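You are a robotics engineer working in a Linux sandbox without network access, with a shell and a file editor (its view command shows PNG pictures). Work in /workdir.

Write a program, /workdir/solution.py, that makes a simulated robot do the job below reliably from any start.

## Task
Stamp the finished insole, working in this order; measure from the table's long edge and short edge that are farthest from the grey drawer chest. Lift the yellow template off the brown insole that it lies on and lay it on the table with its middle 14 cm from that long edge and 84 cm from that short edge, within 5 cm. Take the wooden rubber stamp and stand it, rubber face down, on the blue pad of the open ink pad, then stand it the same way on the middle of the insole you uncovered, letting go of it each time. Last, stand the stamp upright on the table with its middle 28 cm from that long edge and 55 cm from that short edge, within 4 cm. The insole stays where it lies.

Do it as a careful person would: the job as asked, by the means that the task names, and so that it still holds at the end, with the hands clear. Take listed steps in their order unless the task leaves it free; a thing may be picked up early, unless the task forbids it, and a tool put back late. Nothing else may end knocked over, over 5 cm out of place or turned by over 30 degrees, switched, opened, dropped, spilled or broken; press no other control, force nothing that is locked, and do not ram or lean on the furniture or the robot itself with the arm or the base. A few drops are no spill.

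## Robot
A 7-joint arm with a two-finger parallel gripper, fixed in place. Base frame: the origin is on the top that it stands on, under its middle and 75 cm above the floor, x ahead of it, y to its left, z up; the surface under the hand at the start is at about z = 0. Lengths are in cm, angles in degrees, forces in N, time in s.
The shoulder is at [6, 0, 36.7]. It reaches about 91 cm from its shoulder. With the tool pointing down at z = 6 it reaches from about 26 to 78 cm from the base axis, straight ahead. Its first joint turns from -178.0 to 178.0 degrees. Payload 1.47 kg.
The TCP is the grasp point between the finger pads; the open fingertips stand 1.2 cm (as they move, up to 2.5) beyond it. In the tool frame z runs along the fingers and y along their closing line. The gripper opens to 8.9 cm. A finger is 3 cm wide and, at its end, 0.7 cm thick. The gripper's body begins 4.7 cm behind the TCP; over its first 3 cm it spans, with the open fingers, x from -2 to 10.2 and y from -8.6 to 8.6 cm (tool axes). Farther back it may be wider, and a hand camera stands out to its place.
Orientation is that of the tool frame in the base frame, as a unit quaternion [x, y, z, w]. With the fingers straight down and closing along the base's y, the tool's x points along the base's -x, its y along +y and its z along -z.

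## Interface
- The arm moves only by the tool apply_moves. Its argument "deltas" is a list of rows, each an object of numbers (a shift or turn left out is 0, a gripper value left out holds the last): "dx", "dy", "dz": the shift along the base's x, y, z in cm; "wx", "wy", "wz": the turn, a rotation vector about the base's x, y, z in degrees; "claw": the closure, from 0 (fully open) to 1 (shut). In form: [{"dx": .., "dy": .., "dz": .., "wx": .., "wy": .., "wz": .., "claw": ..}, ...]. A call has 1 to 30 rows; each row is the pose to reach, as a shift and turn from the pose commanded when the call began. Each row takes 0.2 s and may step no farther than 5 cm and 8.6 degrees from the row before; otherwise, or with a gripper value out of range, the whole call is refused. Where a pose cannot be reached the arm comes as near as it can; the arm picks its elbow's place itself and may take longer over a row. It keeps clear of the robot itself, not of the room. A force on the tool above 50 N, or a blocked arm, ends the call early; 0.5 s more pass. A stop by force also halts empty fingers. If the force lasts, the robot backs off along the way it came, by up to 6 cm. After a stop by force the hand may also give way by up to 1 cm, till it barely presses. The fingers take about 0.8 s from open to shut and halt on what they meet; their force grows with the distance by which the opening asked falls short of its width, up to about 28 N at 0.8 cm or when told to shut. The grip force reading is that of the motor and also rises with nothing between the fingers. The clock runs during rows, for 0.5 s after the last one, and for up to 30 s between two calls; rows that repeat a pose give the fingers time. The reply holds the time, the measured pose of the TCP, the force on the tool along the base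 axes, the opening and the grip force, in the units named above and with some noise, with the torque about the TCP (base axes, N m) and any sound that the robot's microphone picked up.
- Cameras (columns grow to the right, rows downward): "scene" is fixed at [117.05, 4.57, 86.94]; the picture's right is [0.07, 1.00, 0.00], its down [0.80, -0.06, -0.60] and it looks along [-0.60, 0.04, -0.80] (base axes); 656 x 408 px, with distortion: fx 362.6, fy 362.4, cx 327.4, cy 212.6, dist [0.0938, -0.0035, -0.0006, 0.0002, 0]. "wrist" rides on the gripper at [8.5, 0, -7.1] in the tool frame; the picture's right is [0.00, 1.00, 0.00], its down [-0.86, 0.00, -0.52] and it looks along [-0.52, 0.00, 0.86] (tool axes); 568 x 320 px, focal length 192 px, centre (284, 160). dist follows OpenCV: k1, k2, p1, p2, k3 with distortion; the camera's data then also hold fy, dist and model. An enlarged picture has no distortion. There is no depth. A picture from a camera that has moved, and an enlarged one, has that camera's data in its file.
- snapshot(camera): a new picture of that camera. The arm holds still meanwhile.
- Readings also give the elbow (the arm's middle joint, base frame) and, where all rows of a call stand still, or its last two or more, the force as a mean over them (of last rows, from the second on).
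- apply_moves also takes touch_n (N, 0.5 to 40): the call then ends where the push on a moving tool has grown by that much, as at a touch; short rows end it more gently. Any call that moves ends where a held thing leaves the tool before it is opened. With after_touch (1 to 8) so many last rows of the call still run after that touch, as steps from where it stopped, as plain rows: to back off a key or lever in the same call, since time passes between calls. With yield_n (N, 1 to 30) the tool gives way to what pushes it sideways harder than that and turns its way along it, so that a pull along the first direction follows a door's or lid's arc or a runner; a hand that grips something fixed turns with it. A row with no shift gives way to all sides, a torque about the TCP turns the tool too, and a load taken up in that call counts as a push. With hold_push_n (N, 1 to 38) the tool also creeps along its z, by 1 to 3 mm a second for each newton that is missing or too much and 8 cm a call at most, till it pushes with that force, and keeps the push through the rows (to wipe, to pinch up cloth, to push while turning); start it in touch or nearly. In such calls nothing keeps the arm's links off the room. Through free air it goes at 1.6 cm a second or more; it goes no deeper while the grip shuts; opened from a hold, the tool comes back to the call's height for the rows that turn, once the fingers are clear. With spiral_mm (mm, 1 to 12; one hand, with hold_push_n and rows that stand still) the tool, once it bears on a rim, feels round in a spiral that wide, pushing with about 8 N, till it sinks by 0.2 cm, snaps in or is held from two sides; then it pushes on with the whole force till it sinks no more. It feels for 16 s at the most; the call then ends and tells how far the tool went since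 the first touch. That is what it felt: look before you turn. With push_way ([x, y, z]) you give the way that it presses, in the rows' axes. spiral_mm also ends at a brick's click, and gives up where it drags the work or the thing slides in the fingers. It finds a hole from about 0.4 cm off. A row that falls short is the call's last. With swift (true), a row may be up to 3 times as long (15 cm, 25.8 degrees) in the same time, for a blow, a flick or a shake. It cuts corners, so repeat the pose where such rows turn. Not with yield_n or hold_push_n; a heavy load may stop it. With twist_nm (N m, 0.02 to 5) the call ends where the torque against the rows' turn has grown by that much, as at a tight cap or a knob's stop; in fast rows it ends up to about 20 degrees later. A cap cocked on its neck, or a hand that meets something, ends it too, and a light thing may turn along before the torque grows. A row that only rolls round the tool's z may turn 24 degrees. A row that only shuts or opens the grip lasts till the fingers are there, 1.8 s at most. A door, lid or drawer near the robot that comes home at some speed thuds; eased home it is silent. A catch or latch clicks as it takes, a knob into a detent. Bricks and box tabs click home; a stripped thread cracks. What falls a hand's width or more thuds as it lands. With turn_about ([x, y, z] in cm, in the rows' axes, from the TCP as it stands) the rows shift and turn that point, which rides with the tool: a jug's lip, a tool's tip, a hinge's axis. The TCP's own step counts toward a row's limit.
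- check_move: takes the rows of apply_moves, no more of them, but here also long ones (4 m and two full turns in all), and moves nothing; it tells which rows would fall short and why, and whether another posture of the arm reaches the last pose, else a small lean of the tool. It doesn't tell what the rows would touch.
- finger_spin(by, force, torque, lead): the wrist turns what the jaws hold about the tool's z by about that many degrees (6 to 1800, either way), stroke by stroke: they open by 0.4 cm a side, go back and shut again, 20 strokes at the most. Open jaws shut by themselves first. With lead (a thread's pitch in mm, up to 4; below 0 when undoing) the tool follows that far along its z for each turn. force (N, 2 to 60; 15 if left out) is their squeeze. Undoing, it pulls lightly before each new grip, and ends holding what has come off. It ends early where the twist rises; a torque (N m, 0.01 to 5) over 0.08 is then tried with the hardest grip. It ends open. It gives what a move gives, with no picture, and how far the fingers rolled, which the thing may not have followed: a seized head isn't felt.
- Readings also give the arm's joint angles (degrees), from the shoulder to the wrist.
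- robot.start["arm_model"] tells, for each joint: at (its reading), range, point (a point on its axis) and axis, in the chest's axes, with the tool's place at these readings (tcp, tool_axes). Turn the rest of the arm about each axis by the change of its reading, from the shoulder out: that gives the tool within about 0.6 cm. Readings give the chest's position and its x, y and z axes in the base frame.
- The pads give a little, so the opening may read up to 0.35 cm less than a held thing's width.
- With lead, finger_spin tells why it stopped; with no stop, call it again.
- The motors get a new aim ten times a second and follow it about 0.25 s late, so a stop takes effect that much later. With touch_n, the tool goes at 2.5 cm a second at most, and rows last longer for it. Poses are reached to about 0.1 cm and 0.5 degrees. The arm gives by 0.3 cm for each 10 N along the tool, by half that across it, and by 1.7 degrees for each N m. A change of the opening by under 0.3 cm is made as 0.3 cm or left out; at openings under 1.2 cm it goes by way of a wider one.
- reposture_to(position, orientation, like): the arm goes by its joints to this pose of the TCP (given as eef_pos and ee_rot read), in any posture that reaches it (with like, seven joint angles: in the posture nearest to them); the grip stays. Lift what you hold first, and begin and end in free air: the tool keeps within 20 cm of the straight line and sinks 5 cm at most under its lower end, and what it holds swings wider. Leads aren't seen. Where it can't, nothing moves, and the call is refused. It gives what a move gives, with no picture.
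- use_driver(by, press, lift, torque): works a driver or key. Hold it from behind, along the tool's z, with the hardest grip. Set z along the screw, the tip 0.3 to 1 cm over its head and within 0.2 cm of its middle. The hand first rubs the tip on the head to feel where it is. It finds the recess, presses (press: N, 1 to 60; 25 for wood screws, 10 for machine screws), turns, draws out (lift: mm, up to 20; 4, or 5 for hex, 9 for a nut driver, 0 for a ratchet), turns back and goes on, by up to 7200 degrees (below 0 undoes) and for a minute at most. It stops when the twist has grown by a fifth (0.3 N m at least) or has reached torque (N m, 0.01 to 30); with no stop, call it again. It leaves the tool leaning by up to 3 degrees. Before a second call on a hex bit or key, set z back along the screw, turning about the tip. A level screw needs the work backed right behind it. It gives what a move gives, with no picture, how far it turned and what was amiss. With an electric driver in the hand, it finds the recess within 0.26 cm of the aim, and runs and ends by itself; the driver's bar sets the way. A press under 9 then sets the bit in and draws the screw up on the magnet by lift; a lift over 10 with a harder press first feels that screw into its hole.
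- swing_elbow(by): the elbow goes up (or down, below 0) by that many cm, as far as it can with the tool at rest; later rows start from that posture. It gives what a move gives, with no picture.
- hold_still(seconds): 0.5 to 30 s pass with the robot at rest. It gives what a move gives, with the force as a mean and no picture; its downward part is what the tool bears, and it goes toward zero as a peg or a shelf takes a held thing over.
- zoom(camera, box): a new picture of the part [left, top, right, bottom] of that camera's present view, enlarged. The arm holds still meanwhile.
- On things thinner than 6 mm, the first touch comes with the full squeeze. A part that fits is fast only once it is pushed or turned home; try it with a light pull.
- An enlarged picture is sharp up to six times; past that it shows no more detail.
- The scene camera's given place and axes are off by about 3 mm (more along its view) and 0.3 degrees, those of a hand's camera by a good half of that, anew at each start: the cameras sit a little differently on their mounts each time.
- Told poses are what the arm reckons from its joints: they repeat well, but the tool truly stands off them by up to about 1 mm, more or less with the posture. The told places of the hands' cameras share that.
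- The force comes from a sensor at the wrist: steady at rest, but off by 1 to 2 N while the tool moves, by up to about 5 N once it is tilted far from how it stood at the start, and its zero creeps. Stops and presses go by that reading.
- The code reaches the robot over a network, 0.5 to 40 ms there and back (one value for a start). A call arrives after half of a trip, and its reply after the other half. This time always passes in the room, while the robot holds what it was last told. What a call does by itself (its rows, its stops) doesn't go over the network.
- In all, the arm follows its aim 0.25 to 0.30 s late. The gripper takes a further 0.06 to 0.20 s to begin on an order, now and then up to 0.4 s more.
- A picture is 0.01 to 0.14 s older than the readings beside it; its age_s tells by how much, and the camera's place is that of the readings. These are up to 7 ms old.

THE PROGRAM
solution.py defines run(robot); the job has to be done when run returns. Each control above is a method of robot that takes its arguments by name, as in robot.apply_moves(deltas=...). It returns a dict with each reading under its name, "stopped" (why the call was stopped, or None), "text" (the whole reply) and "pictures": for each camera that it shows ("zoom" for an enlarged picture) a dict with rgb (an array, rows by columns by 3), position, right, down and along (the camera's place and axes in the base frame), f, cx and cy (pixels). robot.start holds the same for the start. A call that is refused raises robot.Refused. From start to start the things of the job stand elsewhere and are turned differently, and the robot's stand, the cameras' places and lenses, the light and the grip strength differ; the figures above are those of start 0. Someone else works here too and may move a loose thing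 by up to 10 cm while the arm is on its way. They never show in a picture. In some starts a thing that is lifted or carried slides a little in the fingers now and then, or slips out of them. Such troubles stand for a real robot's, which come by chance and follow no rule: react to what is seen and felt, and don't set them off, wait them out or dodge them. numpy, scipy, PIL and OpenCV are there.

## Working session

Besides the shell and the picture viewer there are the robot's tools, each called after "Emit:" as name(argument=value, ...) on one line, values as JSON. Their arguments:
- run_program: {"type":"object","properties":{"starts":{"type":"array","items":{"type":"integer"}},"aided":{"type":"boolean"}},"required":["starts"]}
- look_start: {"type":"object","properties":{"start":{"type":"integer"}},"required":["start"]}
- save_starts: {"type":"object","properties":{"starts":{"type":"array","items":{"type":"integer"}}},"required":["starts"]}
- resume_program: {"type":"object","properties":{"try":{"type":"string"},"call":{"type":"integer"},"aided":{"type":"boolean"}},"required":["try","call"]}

Start 0 reads:
t: 0.0
eef_pos: [33.86, -14.73, 21.69]
ee_rot: [-0.001, 1.0, -0.001, 0.0]
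wrist_force: [0.0, 0.0, 0.0]
ft_torque: [0.0, 0.0, 0.0]
grip_width: 8.88
grip_force: 0.1
joint angles: [-56.7, -23.1, 30.2, 156.6, 16.2, 44.7, 139.7]
elbow: [4.21, 7.6, 65.4]
chest position: [0.01, -0.01, 36.69]
chest axes: [[1.0, -0.0004, 0.0], [0.0004, 1.0, 0.0], [0.0, 0.0, 1.0]]
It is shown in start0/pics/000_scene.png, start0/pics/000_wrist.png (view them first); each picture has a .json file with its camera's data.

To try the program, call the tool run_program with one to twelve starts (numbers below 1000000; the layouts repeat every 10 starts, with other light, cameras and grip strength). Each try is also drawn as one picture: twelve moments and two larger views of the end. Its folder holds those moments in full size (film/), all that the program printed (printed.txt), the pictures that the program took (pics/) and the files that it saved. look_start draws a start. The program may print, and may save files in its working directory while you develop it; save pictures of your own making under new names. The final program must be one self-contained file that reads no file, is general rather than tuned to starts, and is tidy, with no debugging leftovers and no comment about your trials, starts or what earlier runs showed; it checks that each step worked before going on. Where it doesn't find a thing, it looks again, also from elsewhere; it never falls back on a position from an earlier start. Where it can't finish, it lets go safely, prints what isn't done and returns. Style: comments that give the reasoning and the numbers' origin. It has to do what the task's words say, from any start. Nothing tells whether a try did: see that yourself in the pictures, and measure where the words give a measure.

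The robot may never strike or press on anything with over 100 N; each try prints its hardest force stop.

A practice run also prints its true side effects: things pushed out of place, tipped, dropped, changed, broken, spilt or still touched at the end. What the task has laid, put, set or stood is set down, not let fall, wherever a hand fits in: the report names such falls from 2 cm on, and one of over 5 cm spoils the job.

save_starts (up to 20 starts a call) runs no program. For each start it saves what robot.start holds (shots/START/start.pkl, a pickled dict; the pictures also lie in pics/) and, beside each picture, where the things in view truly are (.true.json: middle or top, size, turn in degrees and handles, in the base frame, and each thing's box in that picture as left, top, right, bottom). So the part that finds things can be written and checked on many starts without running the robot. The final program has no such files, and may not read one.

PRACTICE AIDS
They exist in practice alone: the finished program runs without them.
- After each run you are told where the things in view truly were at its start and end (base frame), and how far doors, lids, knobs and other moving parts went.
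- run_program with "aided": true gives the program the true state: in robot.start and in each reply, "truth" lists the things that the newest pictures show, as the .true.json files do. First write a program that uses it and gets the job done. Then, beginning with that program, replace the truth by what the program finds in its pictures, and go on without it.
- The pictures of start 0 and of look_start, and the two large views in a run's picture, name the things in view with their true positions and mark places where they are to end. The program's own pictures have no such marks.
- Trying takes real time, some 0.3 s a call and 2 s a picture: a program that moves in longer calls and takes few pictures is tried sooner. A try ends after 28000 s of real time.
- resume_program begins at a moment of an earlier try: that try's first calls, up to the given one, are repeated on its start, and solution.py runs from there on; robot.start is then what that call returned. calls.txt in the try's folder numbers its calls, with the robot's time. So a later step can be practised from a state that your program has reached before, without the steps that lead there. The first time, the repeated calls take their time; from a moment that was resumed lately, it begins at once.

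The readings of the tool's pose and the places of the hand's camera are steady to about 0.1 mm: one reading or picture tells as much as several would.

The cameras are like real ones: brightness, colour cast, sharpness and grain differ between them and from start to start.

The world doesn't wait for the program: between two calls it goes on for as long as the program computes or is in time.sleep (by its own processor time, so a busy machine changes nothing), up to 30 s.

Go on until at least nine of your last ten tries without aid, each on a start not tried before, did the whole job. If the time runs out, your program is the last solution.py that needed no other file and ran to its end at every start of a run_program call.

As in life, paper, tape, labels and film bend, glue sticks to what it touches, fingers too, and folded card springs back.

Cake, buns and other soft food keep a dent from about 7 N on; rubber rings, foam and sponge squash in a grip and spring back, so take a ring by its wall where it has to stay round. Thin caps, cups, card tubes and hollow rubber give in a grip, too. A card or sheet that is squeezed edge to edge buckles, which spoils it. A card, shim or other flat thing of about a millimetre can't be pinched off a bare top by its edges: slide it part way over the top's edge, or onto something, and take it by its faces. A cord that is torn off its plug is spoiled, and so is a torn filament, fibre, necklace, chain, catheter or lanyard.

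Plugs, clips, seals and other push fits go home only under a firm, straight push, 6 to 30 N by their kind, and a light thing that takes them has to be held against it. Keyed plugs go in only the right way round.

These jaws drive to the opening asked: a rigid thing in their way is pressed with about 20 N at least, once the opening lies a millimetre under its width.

```bash
cd /workdir; ls -laR . | head -50; cat start0/pics/*.json; nproc; python3 -c "import cv2,scipy,numpy;print(cv2.__version__,scipy.__version__,numpy.__version__)"
```

```text
.:
total 16
drwxr-xr-x  4 agent agent 4096 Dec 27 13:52 .
drwxr-xr-x 22 root  root  4096 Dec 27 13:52 ..
drwxr-xr-x  2 agent agent 4096 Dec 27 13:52 pics
drwxr-xr-x  3 agent agent 4096 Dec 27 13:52 start0

./pics:
total 8
drwxr-xr-x 2 agent agent 4096 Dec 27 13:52 .
drwxr-xr-x 4 agent agent 4096 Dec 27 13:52 ..

./start0:
total 12
drwxr-xr-x 3 agent agent 4096 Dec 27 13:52 .
drwxr-xr-x 4 agent agent 4096 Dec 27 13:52 ..
drwxr-xr-x 2 agent agent 4096 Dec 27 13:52 pics

./start0/pics:
total 708
drwxr-xr-x 2 agent agent   4096 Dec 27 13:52 .
drwxr-xr-x 3 agent agent   4096 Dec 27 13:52 ..
-rw-r--r-- 1 agent agent    270 Jan  1  1970 000_scene.json
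-rw-r--r-- 1 agent agent 423452 Jan  1  1970 000_scene.png
-rw-r--r-- 1 agent agent    192 Jan  1  1970 000_wrist.json
-rw-r--r-- 1 agent agent 279764 Jan  1  1970 000_wrist.png
{"position": [117.05, 4.57, 86.94], "right": [0.0741, 0.9973, 0.0], "down": [0.795, -0.0591, -0.6037], "along": [-0.602, 0.0447, -0.7972], "f": 362.6, "cx": 327.4, "cy": 212.6, "fy": 362.4, "dist": [0.0938, -0.0035, -0.0006, 0.0002, 0], "model": "radial", "age_s": 0.11}{"position": [25.27, -14.66, 28.8], "right": [-0.001, 1.0, -0.0024], "down": [0.8553, 0.002, 0.5182], "along": [0.5182, -0.0016, -0.8553], "f": 191.5, "cx": 284.0, "cy": 160.0, "age_s": 0.108}2
4.12.0 1.16.1 2.3.5
```

View /workdir/start0/pics/000_scene.png

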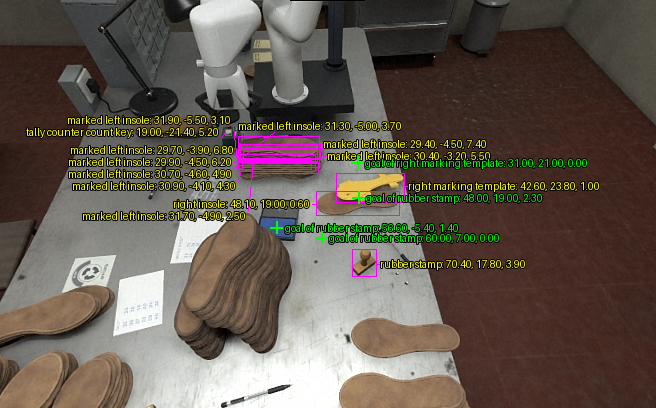

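View /workdir/start0/pics/000_wrist.png

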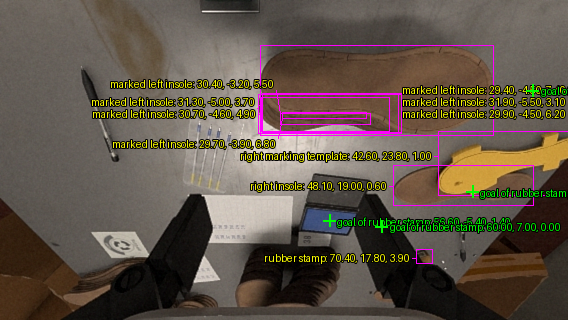

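Emit:
save_starts(starts=[0,1,2,3,4,5,6,7,8,9,10,11,12,13,14,15,16,17,18,19])

```text
shots/0: start.pkl, pics/000_scene.true.json, pics/000_wrist.true.json
shots/1: start.pkl, pics/000_scene.true.json, pics/000_wrist.true.json
shots/2: start.pkl, pics/000_scene.true.json, pics/000_wrist.true.json
shots/3: start.pkl, pics/000_scene.true.json, pics/000_wrist.true.json
shots/4: start.pkl, pics/000_scene.true.json, pics/000_wrist.true.json
shots/5: start.pkl, pics/000_scene.true.json, pics/000_wrist.true.json
shots/6: start.pkl, pics/000_scene.true.json, pics/000_wrist.true.json
shots/7: start.pkl, pics/000_scene.true.json, pics/000_wrist.true.json
shots/8: start.pkl, pics/000_scene.true.json, pics/000_wrist.true.json
shots/9: start.pkl, pics/000_scene.true.json, pics/000_wrist.true.json
shots/10: start.pkl, pics/000_scene.true.json, pics/000_wrist.true.json
shots/11: start.pkl, pics/000_scene.true.json, pics/000_wrist.true.json
shots/12: start.pkl, pics/000_scene.true.json, pics/000_wrist.true.json
shots/13: start.pkl, pics/000_scene.true.json, pics/000_wrist.true.json
shots/14: start.pkl, pics/000_scene.true.json, pics/000_wrist.true.json
shots/15: start.pkl, pics/000_scene.true.json, pics/000_wrist.true.json
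shots/16: start.pkl, pics/000_scene.true.json, pics/000_wrist.true.json
shots/17: start.pkl, pics/000_scene.true.json, pics/000_wrist.true.json
shots/18: start.pkl, pics/000_scene.true.json, pics/000_wrist.true.json
shots/19: start.pkl, pics/000_scene.true.json, pics/000_wrist.true.json
```

```bash
cd /workdir; ls shots/0 shots/0/pics; cat shots/0/pics/000_scene.true.json; echo; python3 -c "
import pickle
d=pickle.load(open('shots/0/start.pkl','rb'))
for k,v in d.items():
    if k=='pictures':
        for c,p in v.items(): print(c,{a:(b if a!='rgb' else b.shape) for a,b in p.items()})
    else: print(k,repr(v))
"
```

```text
shots/0:
pics
start.pkl

shots/0/pics:
000_scene.json
000_scene.png
000_scene.true.json
000_wrist.json
000_wrist.png
000_wrist.true.json
{"time_s": 0.0, "things": [{"name": "right marking template", "centre": [42.6, 23.8, 1.0], "size": [23.1, 10.8, 1.3], "yaw": -72.0, "tilt": 8, "foot_top_z": [-0.9, 3.0], "box": [336, 173, 404, 202]}, {"name": "table front strip", "top": [20.0, 21.5, 0.0], "size": [72.0, 23.0], "yaw": 180.0}, {"name": "rubber stamp", "centre": [70.4, 17.8, 3.9], "size": [6.2, 2.8, 7.7], "yaw": -56.0, "tilt": 0, "foot_top_z": [0.0, 7.7], "box": [352, 249, 376, 276]}, {"name": "ink pad", "top": [56.6, -5.4, 1.4], "size": [9.6, 5.8], "yaw": 82.0}, {"name": "right insole", "centre": [48.1, 19.0, 0.6], "size": [25.4, 9.2, 1.1], "yaw": -90.0, "tilt": 0, "foot_top_z": [0.0, 1.1], "box": [316, 191, 399, 215]}, {"name": "table marking spot", "top": [73.0, 10.0, 0.0], "size": [48.0, 22.0], "yaw": 180.0}, {"name": "marked left insole", "centre": [29.4, -4.5, 7.4], "size": [25.4, 9.2, 1.1], "yaw": 86.0, "tilt": 1, "foot_top_z": [6.6, 8.3], "box": [238, 136, 319, 158]}, {"name": "marked left insole", "centre": [29.7, -3.9, 6.8], "size": [25.4,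 9.2, 1.1], "yaw": 87.0, "tilt": 1, "foot_top_z": [5.9, 7.7], "box": [240, 144, 320, 159]}, {"name": "marked left insole", "centre": [29.9, -4.5, 6.2], "size": [25.4, 9.2, 1.1], "yaw": 87.0, "tilt": 1, "foot_top_z": [5.4, 7.1], "box": [238, 149, 317, 161]}, {"name": "marked left insole", "centre": [30.7, -4.6, 4.9], "size": [25.4, 9.2, 1.1], "yaw": 90.0, "tilt": 1, "foot_top_z": [4.1, 5.6], "box": [238, 154, 315, 165]}, {"name": "marked left insole", "centre": [30.4, -3.2, 5.5], "size": [25.4, 9.2, 1.1], "yaw": 91.0, "tilt": 1, "foot_top_z": [4.7, 6.3], "box": [243, 148, 323, 163]}, {"name": "marked left insole", "centre": [30.9, -4.1, 4.3], "size": [25.4, 9.2, 1.1], "yaw": 91.0, "tilt": 1, "foot_top_z": [3.5, 5.0], "box": [242, 158, 319, 167]}, {"name": "marked left insole", "centre": [31.3, -5.0, 3.7], "size": [25.4, 9.2, 1.1], "yaw": 93.0, "tilt": 1, "foot_top_z": [3.0, 4.4], "box": [238, 160, 311, 169]}, {"name": "marked left insole", "centre": [31.9, -5.5, 3.1], "size": [25.4, 9.2, 1.1], "yaw": 93.0, "tilt": 0, "foot_top_z": [2.4, 3.8], "box": [237, 162, 315, 171]}, {"name": "marked left insole", "centre": [31.7, -4.9, 2.5], "size": [25.4, 9.2, 1.1], "yaw": 91.0, "tilt": 0, "foot_top_z": [1.8, 3.1], "box": [252, 162, 318, 173]}, {"name": "tally counter count key", "centre": [19.0, -21.4, 5.2], "moves": "slides", "axis": [0.0, 0.0, -1.0], "now": -0.0, "shut_open": [0.0, 0.4], "box": [225, 129, 231, 135]}]}
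stopped None
text 't: 0.0\neef_pos: [33.86, -14.73, 21.69]\nee_rot: [-0.001, 1.0, -0.001, 0.0]\nwrist_force: [0.0, 0.0, 0.0]\nft_torque: [0.0, 0.0, 0.0]\ngrip_width: 8.88\ngrip_force: 0.1\njoint angles: [-56.7, -23.1, 30.2, 156.6, 16.2, 44.7, 139.7]\nelbow: [4.21, 7.6, 65.4]\nchest position: [0.01, -0.01, 36.69]\nchest axes: [[1.0, -0.0004, 0.0], [0.0004, 1.0, 0.0], [0.0, 0.0, 1.0]]'
t 0.0
eef_pos [33.86, -14.73, 21.69]
ee_rot [-0.001, 1.0, -0.001, 0.0]
wrist_force [0.0, 0.0, 0.0]
ft_torque [0.0, 0.0, 0.0]
grip_width 8.88
grip_force 0.1
joint angles [-56.7, -23.1, 30.2, 156.6, 16.2, 44.7, 139.7]
elbow [4.21, 7.6, 65.4]
chest position [0.01, -0.01, 36.69]
chest axes [[1.0, -0.0004, 0.0], [0.0004, 1.0, 0.0], [0.0, 0.0, 1.0]]
scene {'position': array([117.05,   4.57,  86.94]), 'right': array([0.0741, 0.9973, 0.    ]), 'down': array([ 0.795 , -0.0591, -0.6037]), 'along': array([-0.602 ,  0.0447, -0.7972]), 'f': 362.6, 'cx': 327.4, 'cy': 212.6, 'fy': 362.4, 'dist': array([ 0.0938, -0.0035, -0.0006,  0.0002,  0.    ]), 'model': 'radial', 'age_s': 0.11, 'rgb': (408, 656, 3)}
wrist {'position': array([ 25.27, -14.66,  28.8 ]), 'right': array([-0.001 ,  1.    , -0.0024]), 'down': array([0.8553, 0.002 , 0.5182]), 'along': array([ 0.5182, -0.0016, -0.8553]), 'f': 191.5, 'cx': 284.0, 'cy': 160.0, 'age_s': 0.108, 'rgb': (320, 568, 3)}
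arm_model {'at': [-56.73, -23.05, 30.24, 156.57, 16.23, 44.72, 139.72], 'range': [[-175.0, 175.0], [-116.0, 118.0], [-175.0, 175.0], [-3.0, 181.0], [-175.0, 175.0], [-95.0, 178.0], [-175.0, 175.0]], 'point': [[6.0, 0.0, 0.0], [6.0, 0.0, 0.0], [-0.29, 9.59, 26.96], [4.21, 7.55, 28.74], [28.06, -9.78, 9.67], [28.06, -9.78, 9.67], [33.87, -14.69, -0.02]], 'axis': [[0.0, 0.0, 1.0], [0.8361, 0.5486, 0.0], [-0.2148, 0.3274, 0.9201], [0.4681, 0.8614, -0.1972], [0.5379, -0.4548, -0.7098], [0.6454, 0.7638, -0.0003], [0.0006, -0.001, -1.0]], 'slides': [False, False, False, False, False, False, False], 'tcp': [33.88, -14.71, -15.0], 'tool_axes': [[-1.0, -0.0014, -0.0006], [-0.0014, 1.0, -0.001], [0.0006, -0.001, -1.0]]}
```

```bash
cd /workdir; mkdir -p view; python3 -c "
import cv2,numpy as np
for n,r in enumerate([range(0,6),range(6,12)]):
    ims=[cv2.imread(f'shots/{i}/pics/000_scene.png') for i in r]
    print([i.shape for i in ims])
    H=max(i.shape[0] for i in ims);W=max(i.shape[1] for i in ims)
    ims=[cv2.copyMakeBorder(i,0,H-i.shape[0],0,W-i.shape[1],0) for i in ims]
    cv2.imwrite(f'view/m{n}.png',np.vstack([np.hstack(ims[k:k+2]) for k in (0,2,4)]))
"
```

```text
[(408, 656, 3), (408, 656, 3), (408, 656, 3), (408, 656, 3), (408, 656, 3), (408, 656, 3)]
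[(408, 656, 3), (408, 656, 3), (408, 656, 3), (408, 656, 3), (408, 656, 3), (408, 656, 3)]
```

View /workdir/view/m0.png

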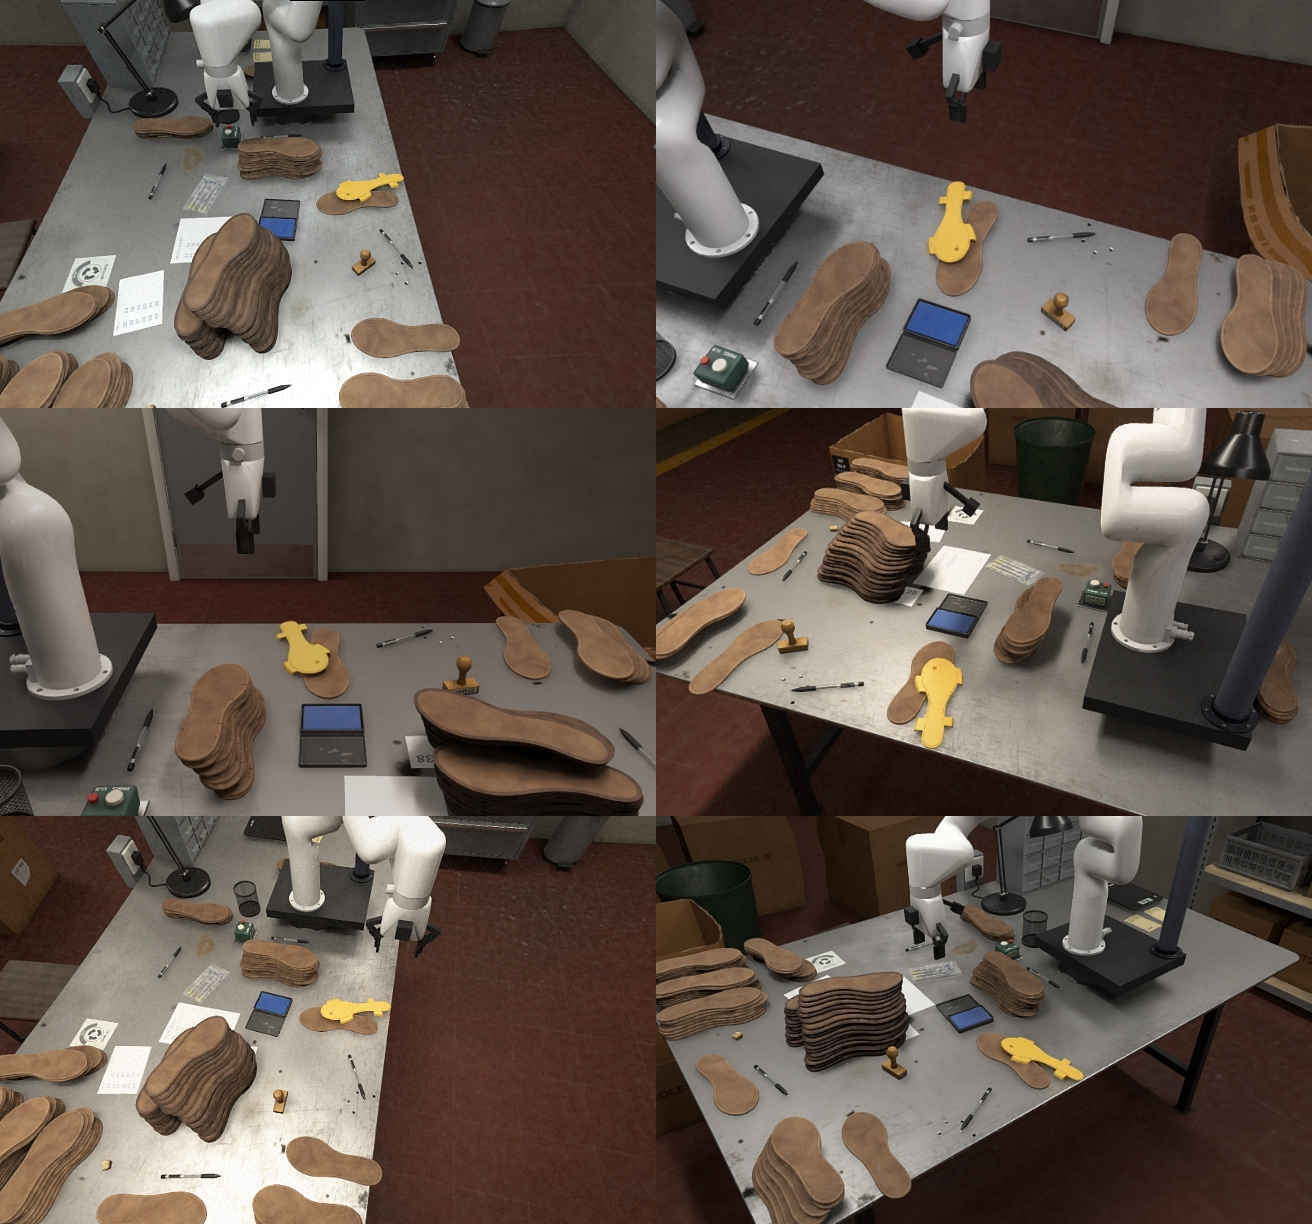

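View /workdir/view/m1.png

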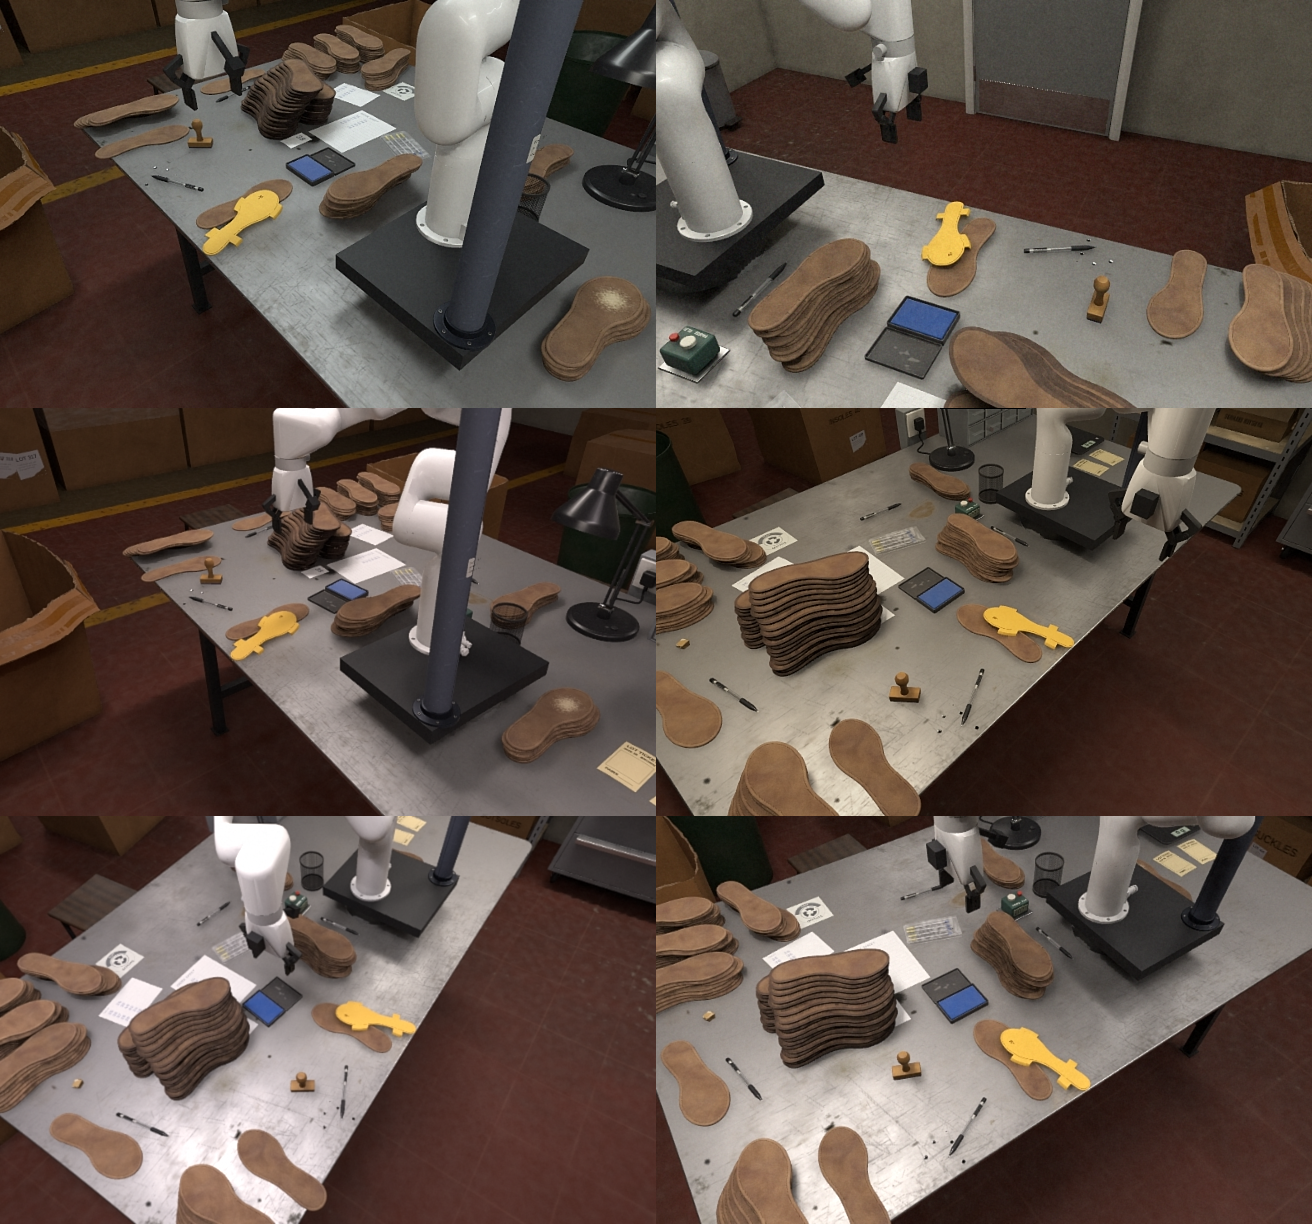

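```bash
cd /workdir; python3 -c "
import json,pickle
for i in range(20):
    d=pickle.load(open(f'shots/{i}/start.pkl','rb'))
    print('==',i,d['eef_pos'],d['ee_rot'],d['chest position'],d['pictures']['scene']['position'],d['pictures']['scene']['f'],d['pictures']['wrist']['f'],d['pictures']['wrist'].get('dist'),d['pictures']['wrist']['rgb'].shape)
    T={}
    for c in ('scene','wrist'):
        for t in json.load(open(f'shots/{i}/pics/000_{c}.true.json'))['things']:
            T.setdefault(t['name'],t)
    for n,t in sorted(T.items()):
        if 'tally' in n: continue
        print('   ',n,t.get('centre',t.get('top')),t.get('size'),t.get('yaw'),t.get('tilt'),t.get('foot_top_z'))
"
```

```text
== 0 [33.86, -14.73, 21.69] [-0.001, 1.0, -0.001, 0.0] [0.01, -0.01, 36.69] [117.05   4.57  86.94] 362.6 191.5 None (320, 568, 3)
    ink pad [56.6, -5.4, 1.4] [9.6, 5.8] 82.0 None None
    marked left insole [29.4, -4.5, 7.4] [25.4, 9.2, 1.1] 86.0 1 [6.6, 8.3]
    right insole [48.1, 19.0, 0.6] [25.4, 9.2, 1.1] -90.0 0 [0.0, 1.1]
    right marking template [42.6, 23.8, 1.0] [23.1, 10.8, 1.3] -72.0 8 [-0.9, 3.0]
    rubber stamp [70.4, 17.8, 3.9] [6.2, 2.8, 7.7] -56.0 0 [0.0, 7.7]
    table front strip [20.0, 21.5, 0.0] [72.0, 23.0] 180.0 None None
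    table marking spot [73.0, 10.0, 0.0] [48.0, 22.0] 180.0 None None
== 1 [44.21, 29.92, 29.7] [0.0, 1.0, 0.0, 0.0] [-0.02, -0.0, 36.72] [ 74.12 -44.15  95.08] 555.5 191.5 None (320, 568, 3)
    ink pad [49.0, -0.4, 1.4] [9.6, 5.8] 180.0 None None
    marked left insole [30.4, -3.2, 5.5] [25.4, 9.2, 1.1] 91.0 1 [4.7, 6.3]
    pen [65.8, 27.6, 0.5] [15.0, 1.0, 1.0] -153.0 0 [0.0, 1.1]
    right insole [48.1, 19.0, 0.6] [25.4, 9.2, 1.1] -90.0 0 [0.0, 1.1]
    right marking template [42.6, 23.8, 1.0] [23.1, 10.8, 1.3] -72.0 8 [-0.9, 3.0]
    rubber stamp [69.7, 9.1, 3.9] [6.2, 2.8, 7.7] -24.0 0 [0.0, 7.7]
    table front strip [20.0, 21.5, 0.0] [72.0, 23.0] 180.0 None None
    table marking spot [73.0, 10.0, 0.0] [48.0, 22.0] 180.0 None None
== 2 [33.41, 23.21, 25.72] [0.0, 1.0, 0.001, 0.001] [0.01, -0.02, 36.7] [ 47.09 -77.03  65.09] 555.5 191.5 None (320, 568, 3)
    ink pad [49.0, -0.4, 1.4] [9.6, 5.8] 180.0 None None
    marked left insole [29.7, -3.9, 6.8] [25.4, 9.2, 1.1] 87.0 1 [5.9, 7.7]
    right insole [48.1, 19.0, 0.6] [25.4, 9.2, 1.1] -90.0 0 [0.0, 1.1]
    right marking template [42.6, 23.8, 1.0] [23.1, 10.8, 1.3] -72.0 8 [-0.9, 3.0]
    rubber stamp [73.6, 8.9, 3.9] [6.2, 2.8, 7.7] 12.0 0 [0.0, 7.7]
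    table front strip [20.0, 21.5, 0.0] [72.0, 23.0] 180.0 None None
    table marking spot [73.0, 10.0, 0.0] [48.0, 22.0] 180.0 None None
== 3 [53.39, -2.18, 23.02] [0.0, 1.0, 0.001, 0.001] [-0.02, -0.01, 36.7] [ 8.57 89.2  81.66] 527.5 191.5 None (320, 568, 3)
    ink pad [49.0, -0.4, 1.4] [9.6, 5.8] -180.0 None None
    paper slip [64.0, -7.5, 0.1] None None None None
    right insole [48.1, 19.0, 0.6] [25.4, 9.2, 1.1] -90.0 0 [0.0, 1.1]
    right marking template [42.5, 23.8, 1.0] [23.1, 10.8, 1.3] -72.0 8 [-0.9, 3.0]
    rubber stamp [79.7, 19.1, 3.9] [6.2, 2.8, 7.7] 31.0 0 [0.0, 7.7]
    table front strip [20.0, 21.5, 0.0] [72.0, 23.0] -180.0 None None
    table marking spot [73.0, 10.0, 0.0] [48.0, 22.0] -180.0 None None
    wedge insole [72.8, -16.6, 13.6] [26.2, 9.2, 1.9] 157.0 1 [12.4, 14.8]
== 4 [41.63, 32.06, 29.92] [0.0, 1.0, 0.0, 0.001] [-0.0, 0.0, 36.71] [105.52  26.31  96.44] 349.1 191.5 None (320, 568, 3)
    ink pad [45.8, -3.1, 1.4] [9.6, 5.8] -96.0 None None
    marked left insole [30.4, -3.2, 5.5] [25.4, 9.2, 1.1] 91.0 1 [4.7, 6.3]
    pen [65.8, 27.6, 0.5] [15.0, 1.0, 1.0] -153.0 0 [0.0, 1.1]
    right insole [48.1, 19.0, 0.6] [25.4, 9.2, 1.1] -90.0 0 [0.0, 1.1]
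    right marking template [42.6, 23.8, 1.0] [23.1, 10.8, 1.3] -72.0 8 [-0.9, 3.0]
    rubber stamp [77.1, 7.7, 3.9] [6.2, 2.8, 7.7] 1.0 0 [0.0, 7.7]
    table front strip [20.0, 21.5, 0.0] [72.0, 23.0] 180.0 None None
    table marking spot [73.0, 10.0, 0.0] [48.0, 22.0] 180.0 None None
== 5 [52.08, -11.76, 19.96] [0.0, 1.0, 0.0, 0.0] [0.01, -0.0, 36.7] [117.14  99.25  93.58] 555.5 191.5 None (320, 568, 3)
    ink pad [47.1, -0.5, 1.4] [9.6, 5.8] 173.0 None None
    paper slip [64.0, -7.5, 0.1] None None None None
    right insole [48.1, 19.0, 0.6] [25.4, 9.2, 1.1] -90.0 0 [0.0, 1.1]
    right marking template [42.6, 23.8, 1.0] [23.1, 10.8, 1.3] -72.0 8 [-0.9, 3.0]
    rubber stamp [74.2, 5.3, 3.9] [6.2, 2.8, 7.7] -77.0 0 [0.0, 7.7]
    table front strip [20.0, 21.5, 0.0] [72.0, 23.0] 180.0 None None
    table marking spot [73.0, 10.0, 0.0] [48.0, 22.0] 180.0 None None
    wedge insole [72.7, -16.6, 13.6] [26.2, 9.2, 1.9] 156.0 1 [12.4, 14.8]
    work sheet [58.0, -23.3, 0.0] None None None None
== 6 [48.37, 22.65, 28.16] [0.0, 1.0, 0.0, 0.0] [-0.01, -0.0, 36.71] [-34.08  63.88  70.55] 495.6 191.5 None (320, 568, 3)
    ink pad [49.0, -0.4, 1.4] [9.6, 5.8] 180.0 None None
    marked left insole [30.4, -3.2, 5.5] [25.4, 9.2, 1.1] 91.0 1 [4.7, 6.3]
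    pen [65.8, 27.6, 0.5] [15.0, 1.0, 1.0] -153.0 0 [0.0, 1.1]
    right insole [48.1, 19.0, 0.6] [25.4, 9.2, 1.1] -90.0 0 [0.0, 1.1]
    right marking template [42.6, 23.8, 1.0] [23.1, 10.8, 1.3] -72.0 8 [-0.9, 3.0]
    rubber stamp [78.2, 14.1, 3.9] [6.2, 2.8, 7.7] 49.0 0 [0.0, 7.7]
    table front strip [20.0, 21.5, 0.0] [72.0, 23.0] 180.0 None None
    table marking spot [73.0, 10.0, 0.0] [48.0, 22.0] 180.0 None None
== 7 [32.46, 25.64, 23.26] [0.0, 1.0, 0.001, 0.0] [-0.01, 0.0, 36.73] [ 85.04 -58.64  75.1 ] 555.5 191.5 None (320, 568, 3)
    ink pad [49.0, -0.4, 1.4] [9.6, 5.8] 180.0 None None
    marked left insole [30.4, -3.2, 5.5] [25.4, 9.2, 1.1] 91.0 1 [4.7, 6.3]
    right insole [48.1, 19.0, 0.6] [25.4, 9.2, 1.1] -90.0 0 [0.0, 1.1]
    right marking template [42.6, 23.8, 1.0] [23.1, 10.8, 1.3] -72.0 8 [-0.9, 3.0]
    rubber stamp [76.6, 14.4, 3.9] [6.2, 2.8, 7.7] 90.0 0 [0.0, 7.7]
    table front strip [20.0, 21.5, 0.0] [72.0, 23.0] 180.0 None None
    table marking spot [73.0, 10.0, 0.0] [48.0, 22.0] 180.0 None None
== 8 [52.94, 7.09, 23.86] [0.0, 1.0, 0.0, 0.001] [0.0, -0.0, 36.69] [-61.58  80.17  82.82] 555.5 191.5 None (320, 568, 3)
    ink pad [47.8, -7.3, 1.4] [9.6, 5.8] 9.0 None None
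    marked left insole [29.7, -3.9, 6.8] [25.4, 9.2, 1.1] 87.0 1 [5.9, 7.7]
    paper slip [64.0, -7.5, 0.1] None None None None
    right insole [48.1, 19.0, 0.6] [25.4, 9.2, 1.1] -90.0 0 [0.0, 1.1]
    right marking template [42.5, 23.8, 1.0] [23.1, 10.8, 1.3] -72.0 8 [-0.9, 3.0]
    rubber stamp [77.1, 21.3, 3.9] [6.2, 2.8, 7.7] 53.0 0 [0.0, 7.7]
    table front strip [20.0, 21.5, 0.0] [72.0, 23.0] -180.0 None None
    table marking spot [73.0, 10.0, 0.0] [48.0, 22.0] -180.0 None None
    wedge insole [75.3, -10.9, 9.2] [26.2, 9.2, 1.9] 167.0 1 [8.1, 10.4]
== 9 [32.71, 40.34, 29.38] [0.0, 1.0, 0.0, 0.0] [-0.01, -0.02, 36.68] [104.07  66.61  81.31] 447.3 191.5 None (320, 568, 3)
    ink pad [49.0, -0.4, 1.4] [9.6, 5.8] 180.0 None None
    right insole [48.1, 19.0, 0.6] [25.4, 9.2, 1.1] -90.0 0 [0.0, 1.1]
    right marking template [42.6, 23.8, 1.0] [23.1, 10.8, 1.3] -72.0 8 [-0.9, 3.0]
    rubber stamp [75.4, 17.0, 3.9] [6.2, 2.8, 7.7] -51.0 0 [0.0, 7.7]
    table front strip [20.0, 21.5, 0.0] [72.0, 23.0] 180.0 None None
    table marking spot [73.0, 10.0, 0.0] [48.0, 22.0] 180.0 None None
== 10 [53.42, -1.22, 21.72] [0.002, 1.0, -0.001, 0.001] [0.01, -0.0, 36.7] [98.87 43.85 96.58] 391.6 191.5 None (320, 568, 3)
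    ink pad [56.6, -5.4, 1.4] [9.6, 5.8] 82.0 None None
    paper slip [64.0, -7.5, 0.1] None None None None
    right insole [48.1, 19.0, 0.6] [25.4, 9.2, 1.1] -90.0 0 [0.0, 1.1]
    right marking template [42.5, 23.8, 1.0] [23.1, 10.8, 1.3] -72.0 8 [-0.9, 3.0]
    rubber stamp [70.4, 17.8, 3.9] [6.2, 2.8, 7.7] -56.0 0 [0.0, 7.7]
    table front strip [20.0, 21.5, 0.0] [72.0, 23.0] -180.0 None None
    table marking spot [73.0, 10.0, 0.0] [48.0, 22.0] -180.0 None None
    wedge insole [72.8, -16.6, 13.6] [26.2, 9.2, 1.9] 157.0 1 [12.4, 14.8]
== 11 [46.15, -3.74, 30.52] [-0.001, 1.0, 0.0, 0.0] [0.0, 0.01, 36.71] [87.55 65.62 93.76] 490.8 191.5 None (320, 568, 3)
    ink pad [49.0, -0.4, 1.4] [9.6, 5.8] 180.0 None None
    marked left insole [29.4, -4.5, 7.4] [25.4, 9.2, 1.1] 86.0 1 [6.6, 8.3]
    right insole [48.1, 19.0, 0.6] [25.4, 9.2, 1.1] -90.0 0 [0.0, 1.1]
    right marking template [42.6, 23.8, 1.0] [23.1, 10.8, 1.3] -72.0 8 [-0.9, 3.0]
    rubber stamp [69.7, 9.1, 3.9] [6.2, 2.8, 7.7] -24.0 0 [0.0, 7.7]
    table front strip [20.0, 21.5, 0.0] [72.0, 23.0] 180.0 None None
    table marking spot [73.0, 10.0, 0.0] [48.0, 22.0] 180.0 None None
== 12 [53.29, 3.66, 22.24] [0.001, 1.0, 0.0, 0.0] [-0.0, -0.02, 36.71] [107.05  53.9   85.83] 412.9 191.5 None (320, 568, 3)
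    ink pad [49.0, -0.4, 1.4] [9.6, 5.8] -180.0 None None
    marked left insole [29.7, -3.9, 6.8] [25.4, 9.2, 1.1] 87.0 1 [5.9, 7.7]
    paper slip [64.0, -7.5, 0.1] None None None None
    right insole [48.1, 19.0, 0.6] [25.4, 9.2, 1.1] -90.0 0 [0.0, 1.1]
    right marking template [42.5, 23.8, 1.0] [23.1, 10.8, 1.3] -72.0 8 [-0.9, 3.0]
    rubber stamp [73.6, 8.9, 3.9] [6.2, 2.8, 7.7] 12.0 0 [0.0, 7.7]
    table front strip [20.0, 21.5, 0.0] [72.0, 23.0] -180.0 None None
    table marking spot [73.0, 10.0, 0.0] [48.0, 22.0] -180.0 None None
    wedge insole [72.8, -16.6, 13.6] [26.2, 9.2, 1.9] 157.0 1 [12.4, 14.8]
== 13 [23.58, 43.61, 29.74] [-0.001, 1.0, 0.0, 0.0] [0.01, 0.0, 36.71] [83.86 98.7  65.97] 555.5 191.5 None (320, 568, 3)
    ink pad [49.0, -0.4, 1.4] [9.6, 5.8] 180.0 None None
    right insole [48.1, 19.0, 0.6] [25.4, 9.2, 1.1] -90.0 0 [0.0, 1.1]
    right marking template [42.6, 23.8, 1.0] [23.1, 10.8, 1.3] -72.0 8 [-0.9, 3.0]
    rubber stamp [79.7, 19.1, 3.9] [6.2, 2.8, 7.7] 31.0 0 [0.0, 7.7]
    table front strip [20.0, 21.5, 0.0] [72.0, 23.0] 180.0 None None
    table marking spot [73.0, 10.0, 0.0] [48.0, 22.0] 180.0 None None
== 14 [38.55, 22.99, 26.09] [0.0, 1.0, -0.001, 0.0] [-0.01, 0.0, 36.7] [129.16  -2.09  68.29] 555.5 191.5 None (320, 568, 3)
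    ink pad [45.8, -3.1, 1.4] [9.6, 5.8] -96.0 None None
    marked left insole [29.7, -3.9, 6.8] [25.4, 9.2, 1.1] 87.0 1 [5.9, 7.7]
    right insole [48.1, 19.0, 0.6] [25.4, 9.2, 1.1] -90.0 0 [0.0, 1.1]
    right marking template [42.6, 23.8, 1.0] [23.1, 10.8, 1.3] -72.0 8 [-0.9, 3.0]
    rubber stamp [77.1, 7.7, 3.9] [6.2, 2.8, 7.7] 1.0 0 [0.0, 7.7]
    table front strip [20.0, 21.5, 0.0] [72.0, 23.0] 180.0 None None
    table marking spot [73.0, 10.0, 0.0] [48.0, 22.0] 180.0 None None
== 15 [34.05, 28.81, 27.53] [0.001, 1.0, -0.001, 0.0] [0.01, 0.02, 36.7] [ 47.62 -76.65  65.65] 555.5 191.5 None (320, 568, 3)
    ink pad [47.1, -0.5, 1.4] [9.6, 5.8] 173.0 None None
    marked left insole [29.7, -3.9, 6.8] [25.4, 9.2, 1.1] 87.0 1 [5.9, 7.7]
    pen [65.8, 27.6, 0.5] [15.0, 1.0, 1.0] -153.0 0 [0.0, 1.1]
    right insole [48.1, 19.0, 0.6] [25.4, 9.2, 1.1] -90.0 0 [0.0, 1.1]
    right marking template [42.6, 23.8, 1.0] [23.1, 10.8, 1.3] -72.0 8 [-0.9, 3.0]
    rubber stamp [74.2, 5.3, 3.9] [6.2, 2.8, 7.7] -77.0 0 [0.0, 7.7]
    table front strip [20.0, 21.5, 0.0] [72.0, 23.0] 180.0 None None
    table marking spot [73.0, 10.0, 0.0] [48.0, 22.0] 180.0 None None
== 16 [52.56, -9.48, 22.29] [0.001, 1.0, 0.0, 0.0] [-0.01, 0.0, 36.7] [-36.41  85.33 107.9 ] 555.5 191.5 None (320, 568, 3)
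    ink pad [49.0, -0.4, 1.4] [9.6, 5.8] 180.0 None None
    paper slip [64.0, -7.5, 0.1] None None None None
    right insole [48.1, 19.0, 0.6] [25.4, 9.2, 1.1] -90.0 0 [0.0, 1.1]
    right marking template [42.6, 23.8, 1.0] [23.1, 10.8, 1.3] -72.0 8 [-0.9, 3.0]
    rubber stamp [78.2, 14.1, 3.9] [6.2, 2.8, 7.7] 49.0 0 [0.0, 7.7]
    table front strip [20.0, 21.5, 0.0] [72.0, 23.0] 180.0 None None
    table marking spot [73.0, 10.0, 0.0] [48.0, 22.0] 180.0 None None
    wedge insole [72.7, -16.6, 13.6] [26.2, 9.2, 1.9] 156.0 1 [12.4, 14.8]
== 17 [44.16, -13.92, 29.35] [-0.001, 1.0, 0.0, 0.0] [-0.02, 0.01, 36.7] [-3.89 87.81 72.5 ] 531.7 191.5 None (320, 568, 3)
    ink pad [49.0, -0.4, 1.4] [9.6, 5.8] 180.0 None None
    marked left insole [29.4, -4.5, 7.4] [25.4, 9.2, 1.1] 86.0 1 [6.6, 8.3]
    pen refill [42.8, -25.3, 0.3] [12.8, 0.6, 0.6] -20.0 0 [0.0, 0.6]
    right insole [48.1, 19.0, 0.6] [25.4, 9.2, 1.1] -90.0 0 [0.0, 1.1]
    right marking template [42.6, 23.8, 1.0] [23.1, 10.8, 1.3] -72.0 8 [-0.9, 3.0]
    rubber stamp [76.6, 14.4, 3.9] [6.2, 2.8, 7.7] 90.0 0 [0.0, 7.7]
    table front strip [20.0, 21.5, 0.0] [72.0, 23.0] 180.0 None None
    table marking spot [73.0, 10.0, 0.0] [48.0, 22.0] 180.0 None None
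== 18 [35.95, -16.19, 21.16] [0.001, 1.0, 0.0, 0.0] [-0.01, -0.01, 36.71] [106.58  20.8   96.51] 348.9 191.5 None (320, 568, 3)
    ink pad [47.8, -7.3, 1.4] [9.6, 5.8] 9.0 None None
    marked left insole [29.4, -4.5, 7.4] [25.4, 9.2, 1.1] 86.0 1 [6.6, 8.3]
    right insole [48.1, 19.0, 0.6] [25.4, 9.2, 1.1] -90.0 0 [0.0, 1.1]
    right marking template [42.6, 23.8, 1.0] [23.1, 10.8, 1.3] -72.0 8 [-0.9, 3.0]
    rubber stamp [77.1, 21.3, 3.9] [6.2, 2.8, 7.7] 53.0 0 [0.0, 7.7]
    table front strip [20.0, 21.5, 0.0] [72.0, 23.0] 180.0 None None
    table marking spot [73.0, 10.0, 0.0] [48.0, 22.0] 180.0 None None
== 19 [40.7, 15.39, 25.57] [0.001, 1.0, -0.001, -0.001] [-0.0, 0.02, 36.7] [ 71.94 -58.3   83.52] 555.5 191.5 None (320, 568, 3)
    ink pad [49.0, -0.4, 1.4] [9.6, 5.8] 180.0 None None
    marked left insole [29.7, -3.9, 6.8] [25.4, 9.2, 1.1] 87.0 1 [5.9, 7.7]
    right insole [48.1, 19.0, 0.6] [25.4, 9.2, 1.1] -90.0 0 [0.0, 1.1]
    right marking template [42.6, 23.8, 1.0] [23.1, 10.8, 1.3] -72.0 8 [-0.9, 3.0]
    rubber stamp [75.4, 17.0, 3.9] [6.2, 2.8, 7.7] -51.0 0 [0.0, 7.7]
    table front strip [20.0, 21.5, 0.0] [72.0, 23.0] 180.0 None None
    table marking spot [73.0, 10.0, 0.0] [48.0, 22.0] 180.0 None None
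```

Emit:
look_start(start=5)

```text
t: 0.0
eef_pos: [52.08, -11.76, 19.96]
ee_rot: [0.0, 1.0, 0.0, 0.0]
wrist_force: [0.0, 0.0, 0.0]
ft_torque: [0.0, 0.0, 0.0]
grip_width: 8.88
grip_force: 0.1
joint angles: [7.6, 12.3, -22.3, 125.5, 6.8, 43.3, 160.8]
elbow: [17.19, -0.48, 64.29]
chest position: [0.01, -0.0, 36.7]
chest axes: [[1.0, -0.0004, 0.0], [0.0004, 1.0, 0.0], [0.0, 0.0, 1.0]]
pictures: runs/002_start5/pics/000_scene.png, runs/002_start5/pics/000_wrist.png
```

View /workdir/runs/002_start5/pics/000_scene.png

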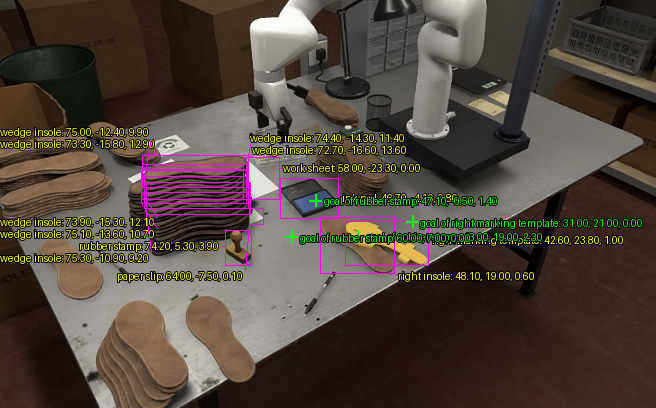

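```bash
cd /workdir; python3 -c "
import cv2,numpy as np
ims=[cv2.imread(f'shots/{i}/pics/000_wrist.png') for i in range(12)]
cv2.imwrite(f'view/w0.png',np.vstack([np.hstack(ims[k:k+3]) for k in (0,3,6,9)]))
ims=[cv2.imread(f'shots/{i}/pics/000_scene.png') for i in range(12,20)]
cv2.imwrite(f'view/m2.png',np.vstack([np.hstack(ims[k:k+2]) for k in (0,2,4,6)]))
"
```

```text
(no output)
```

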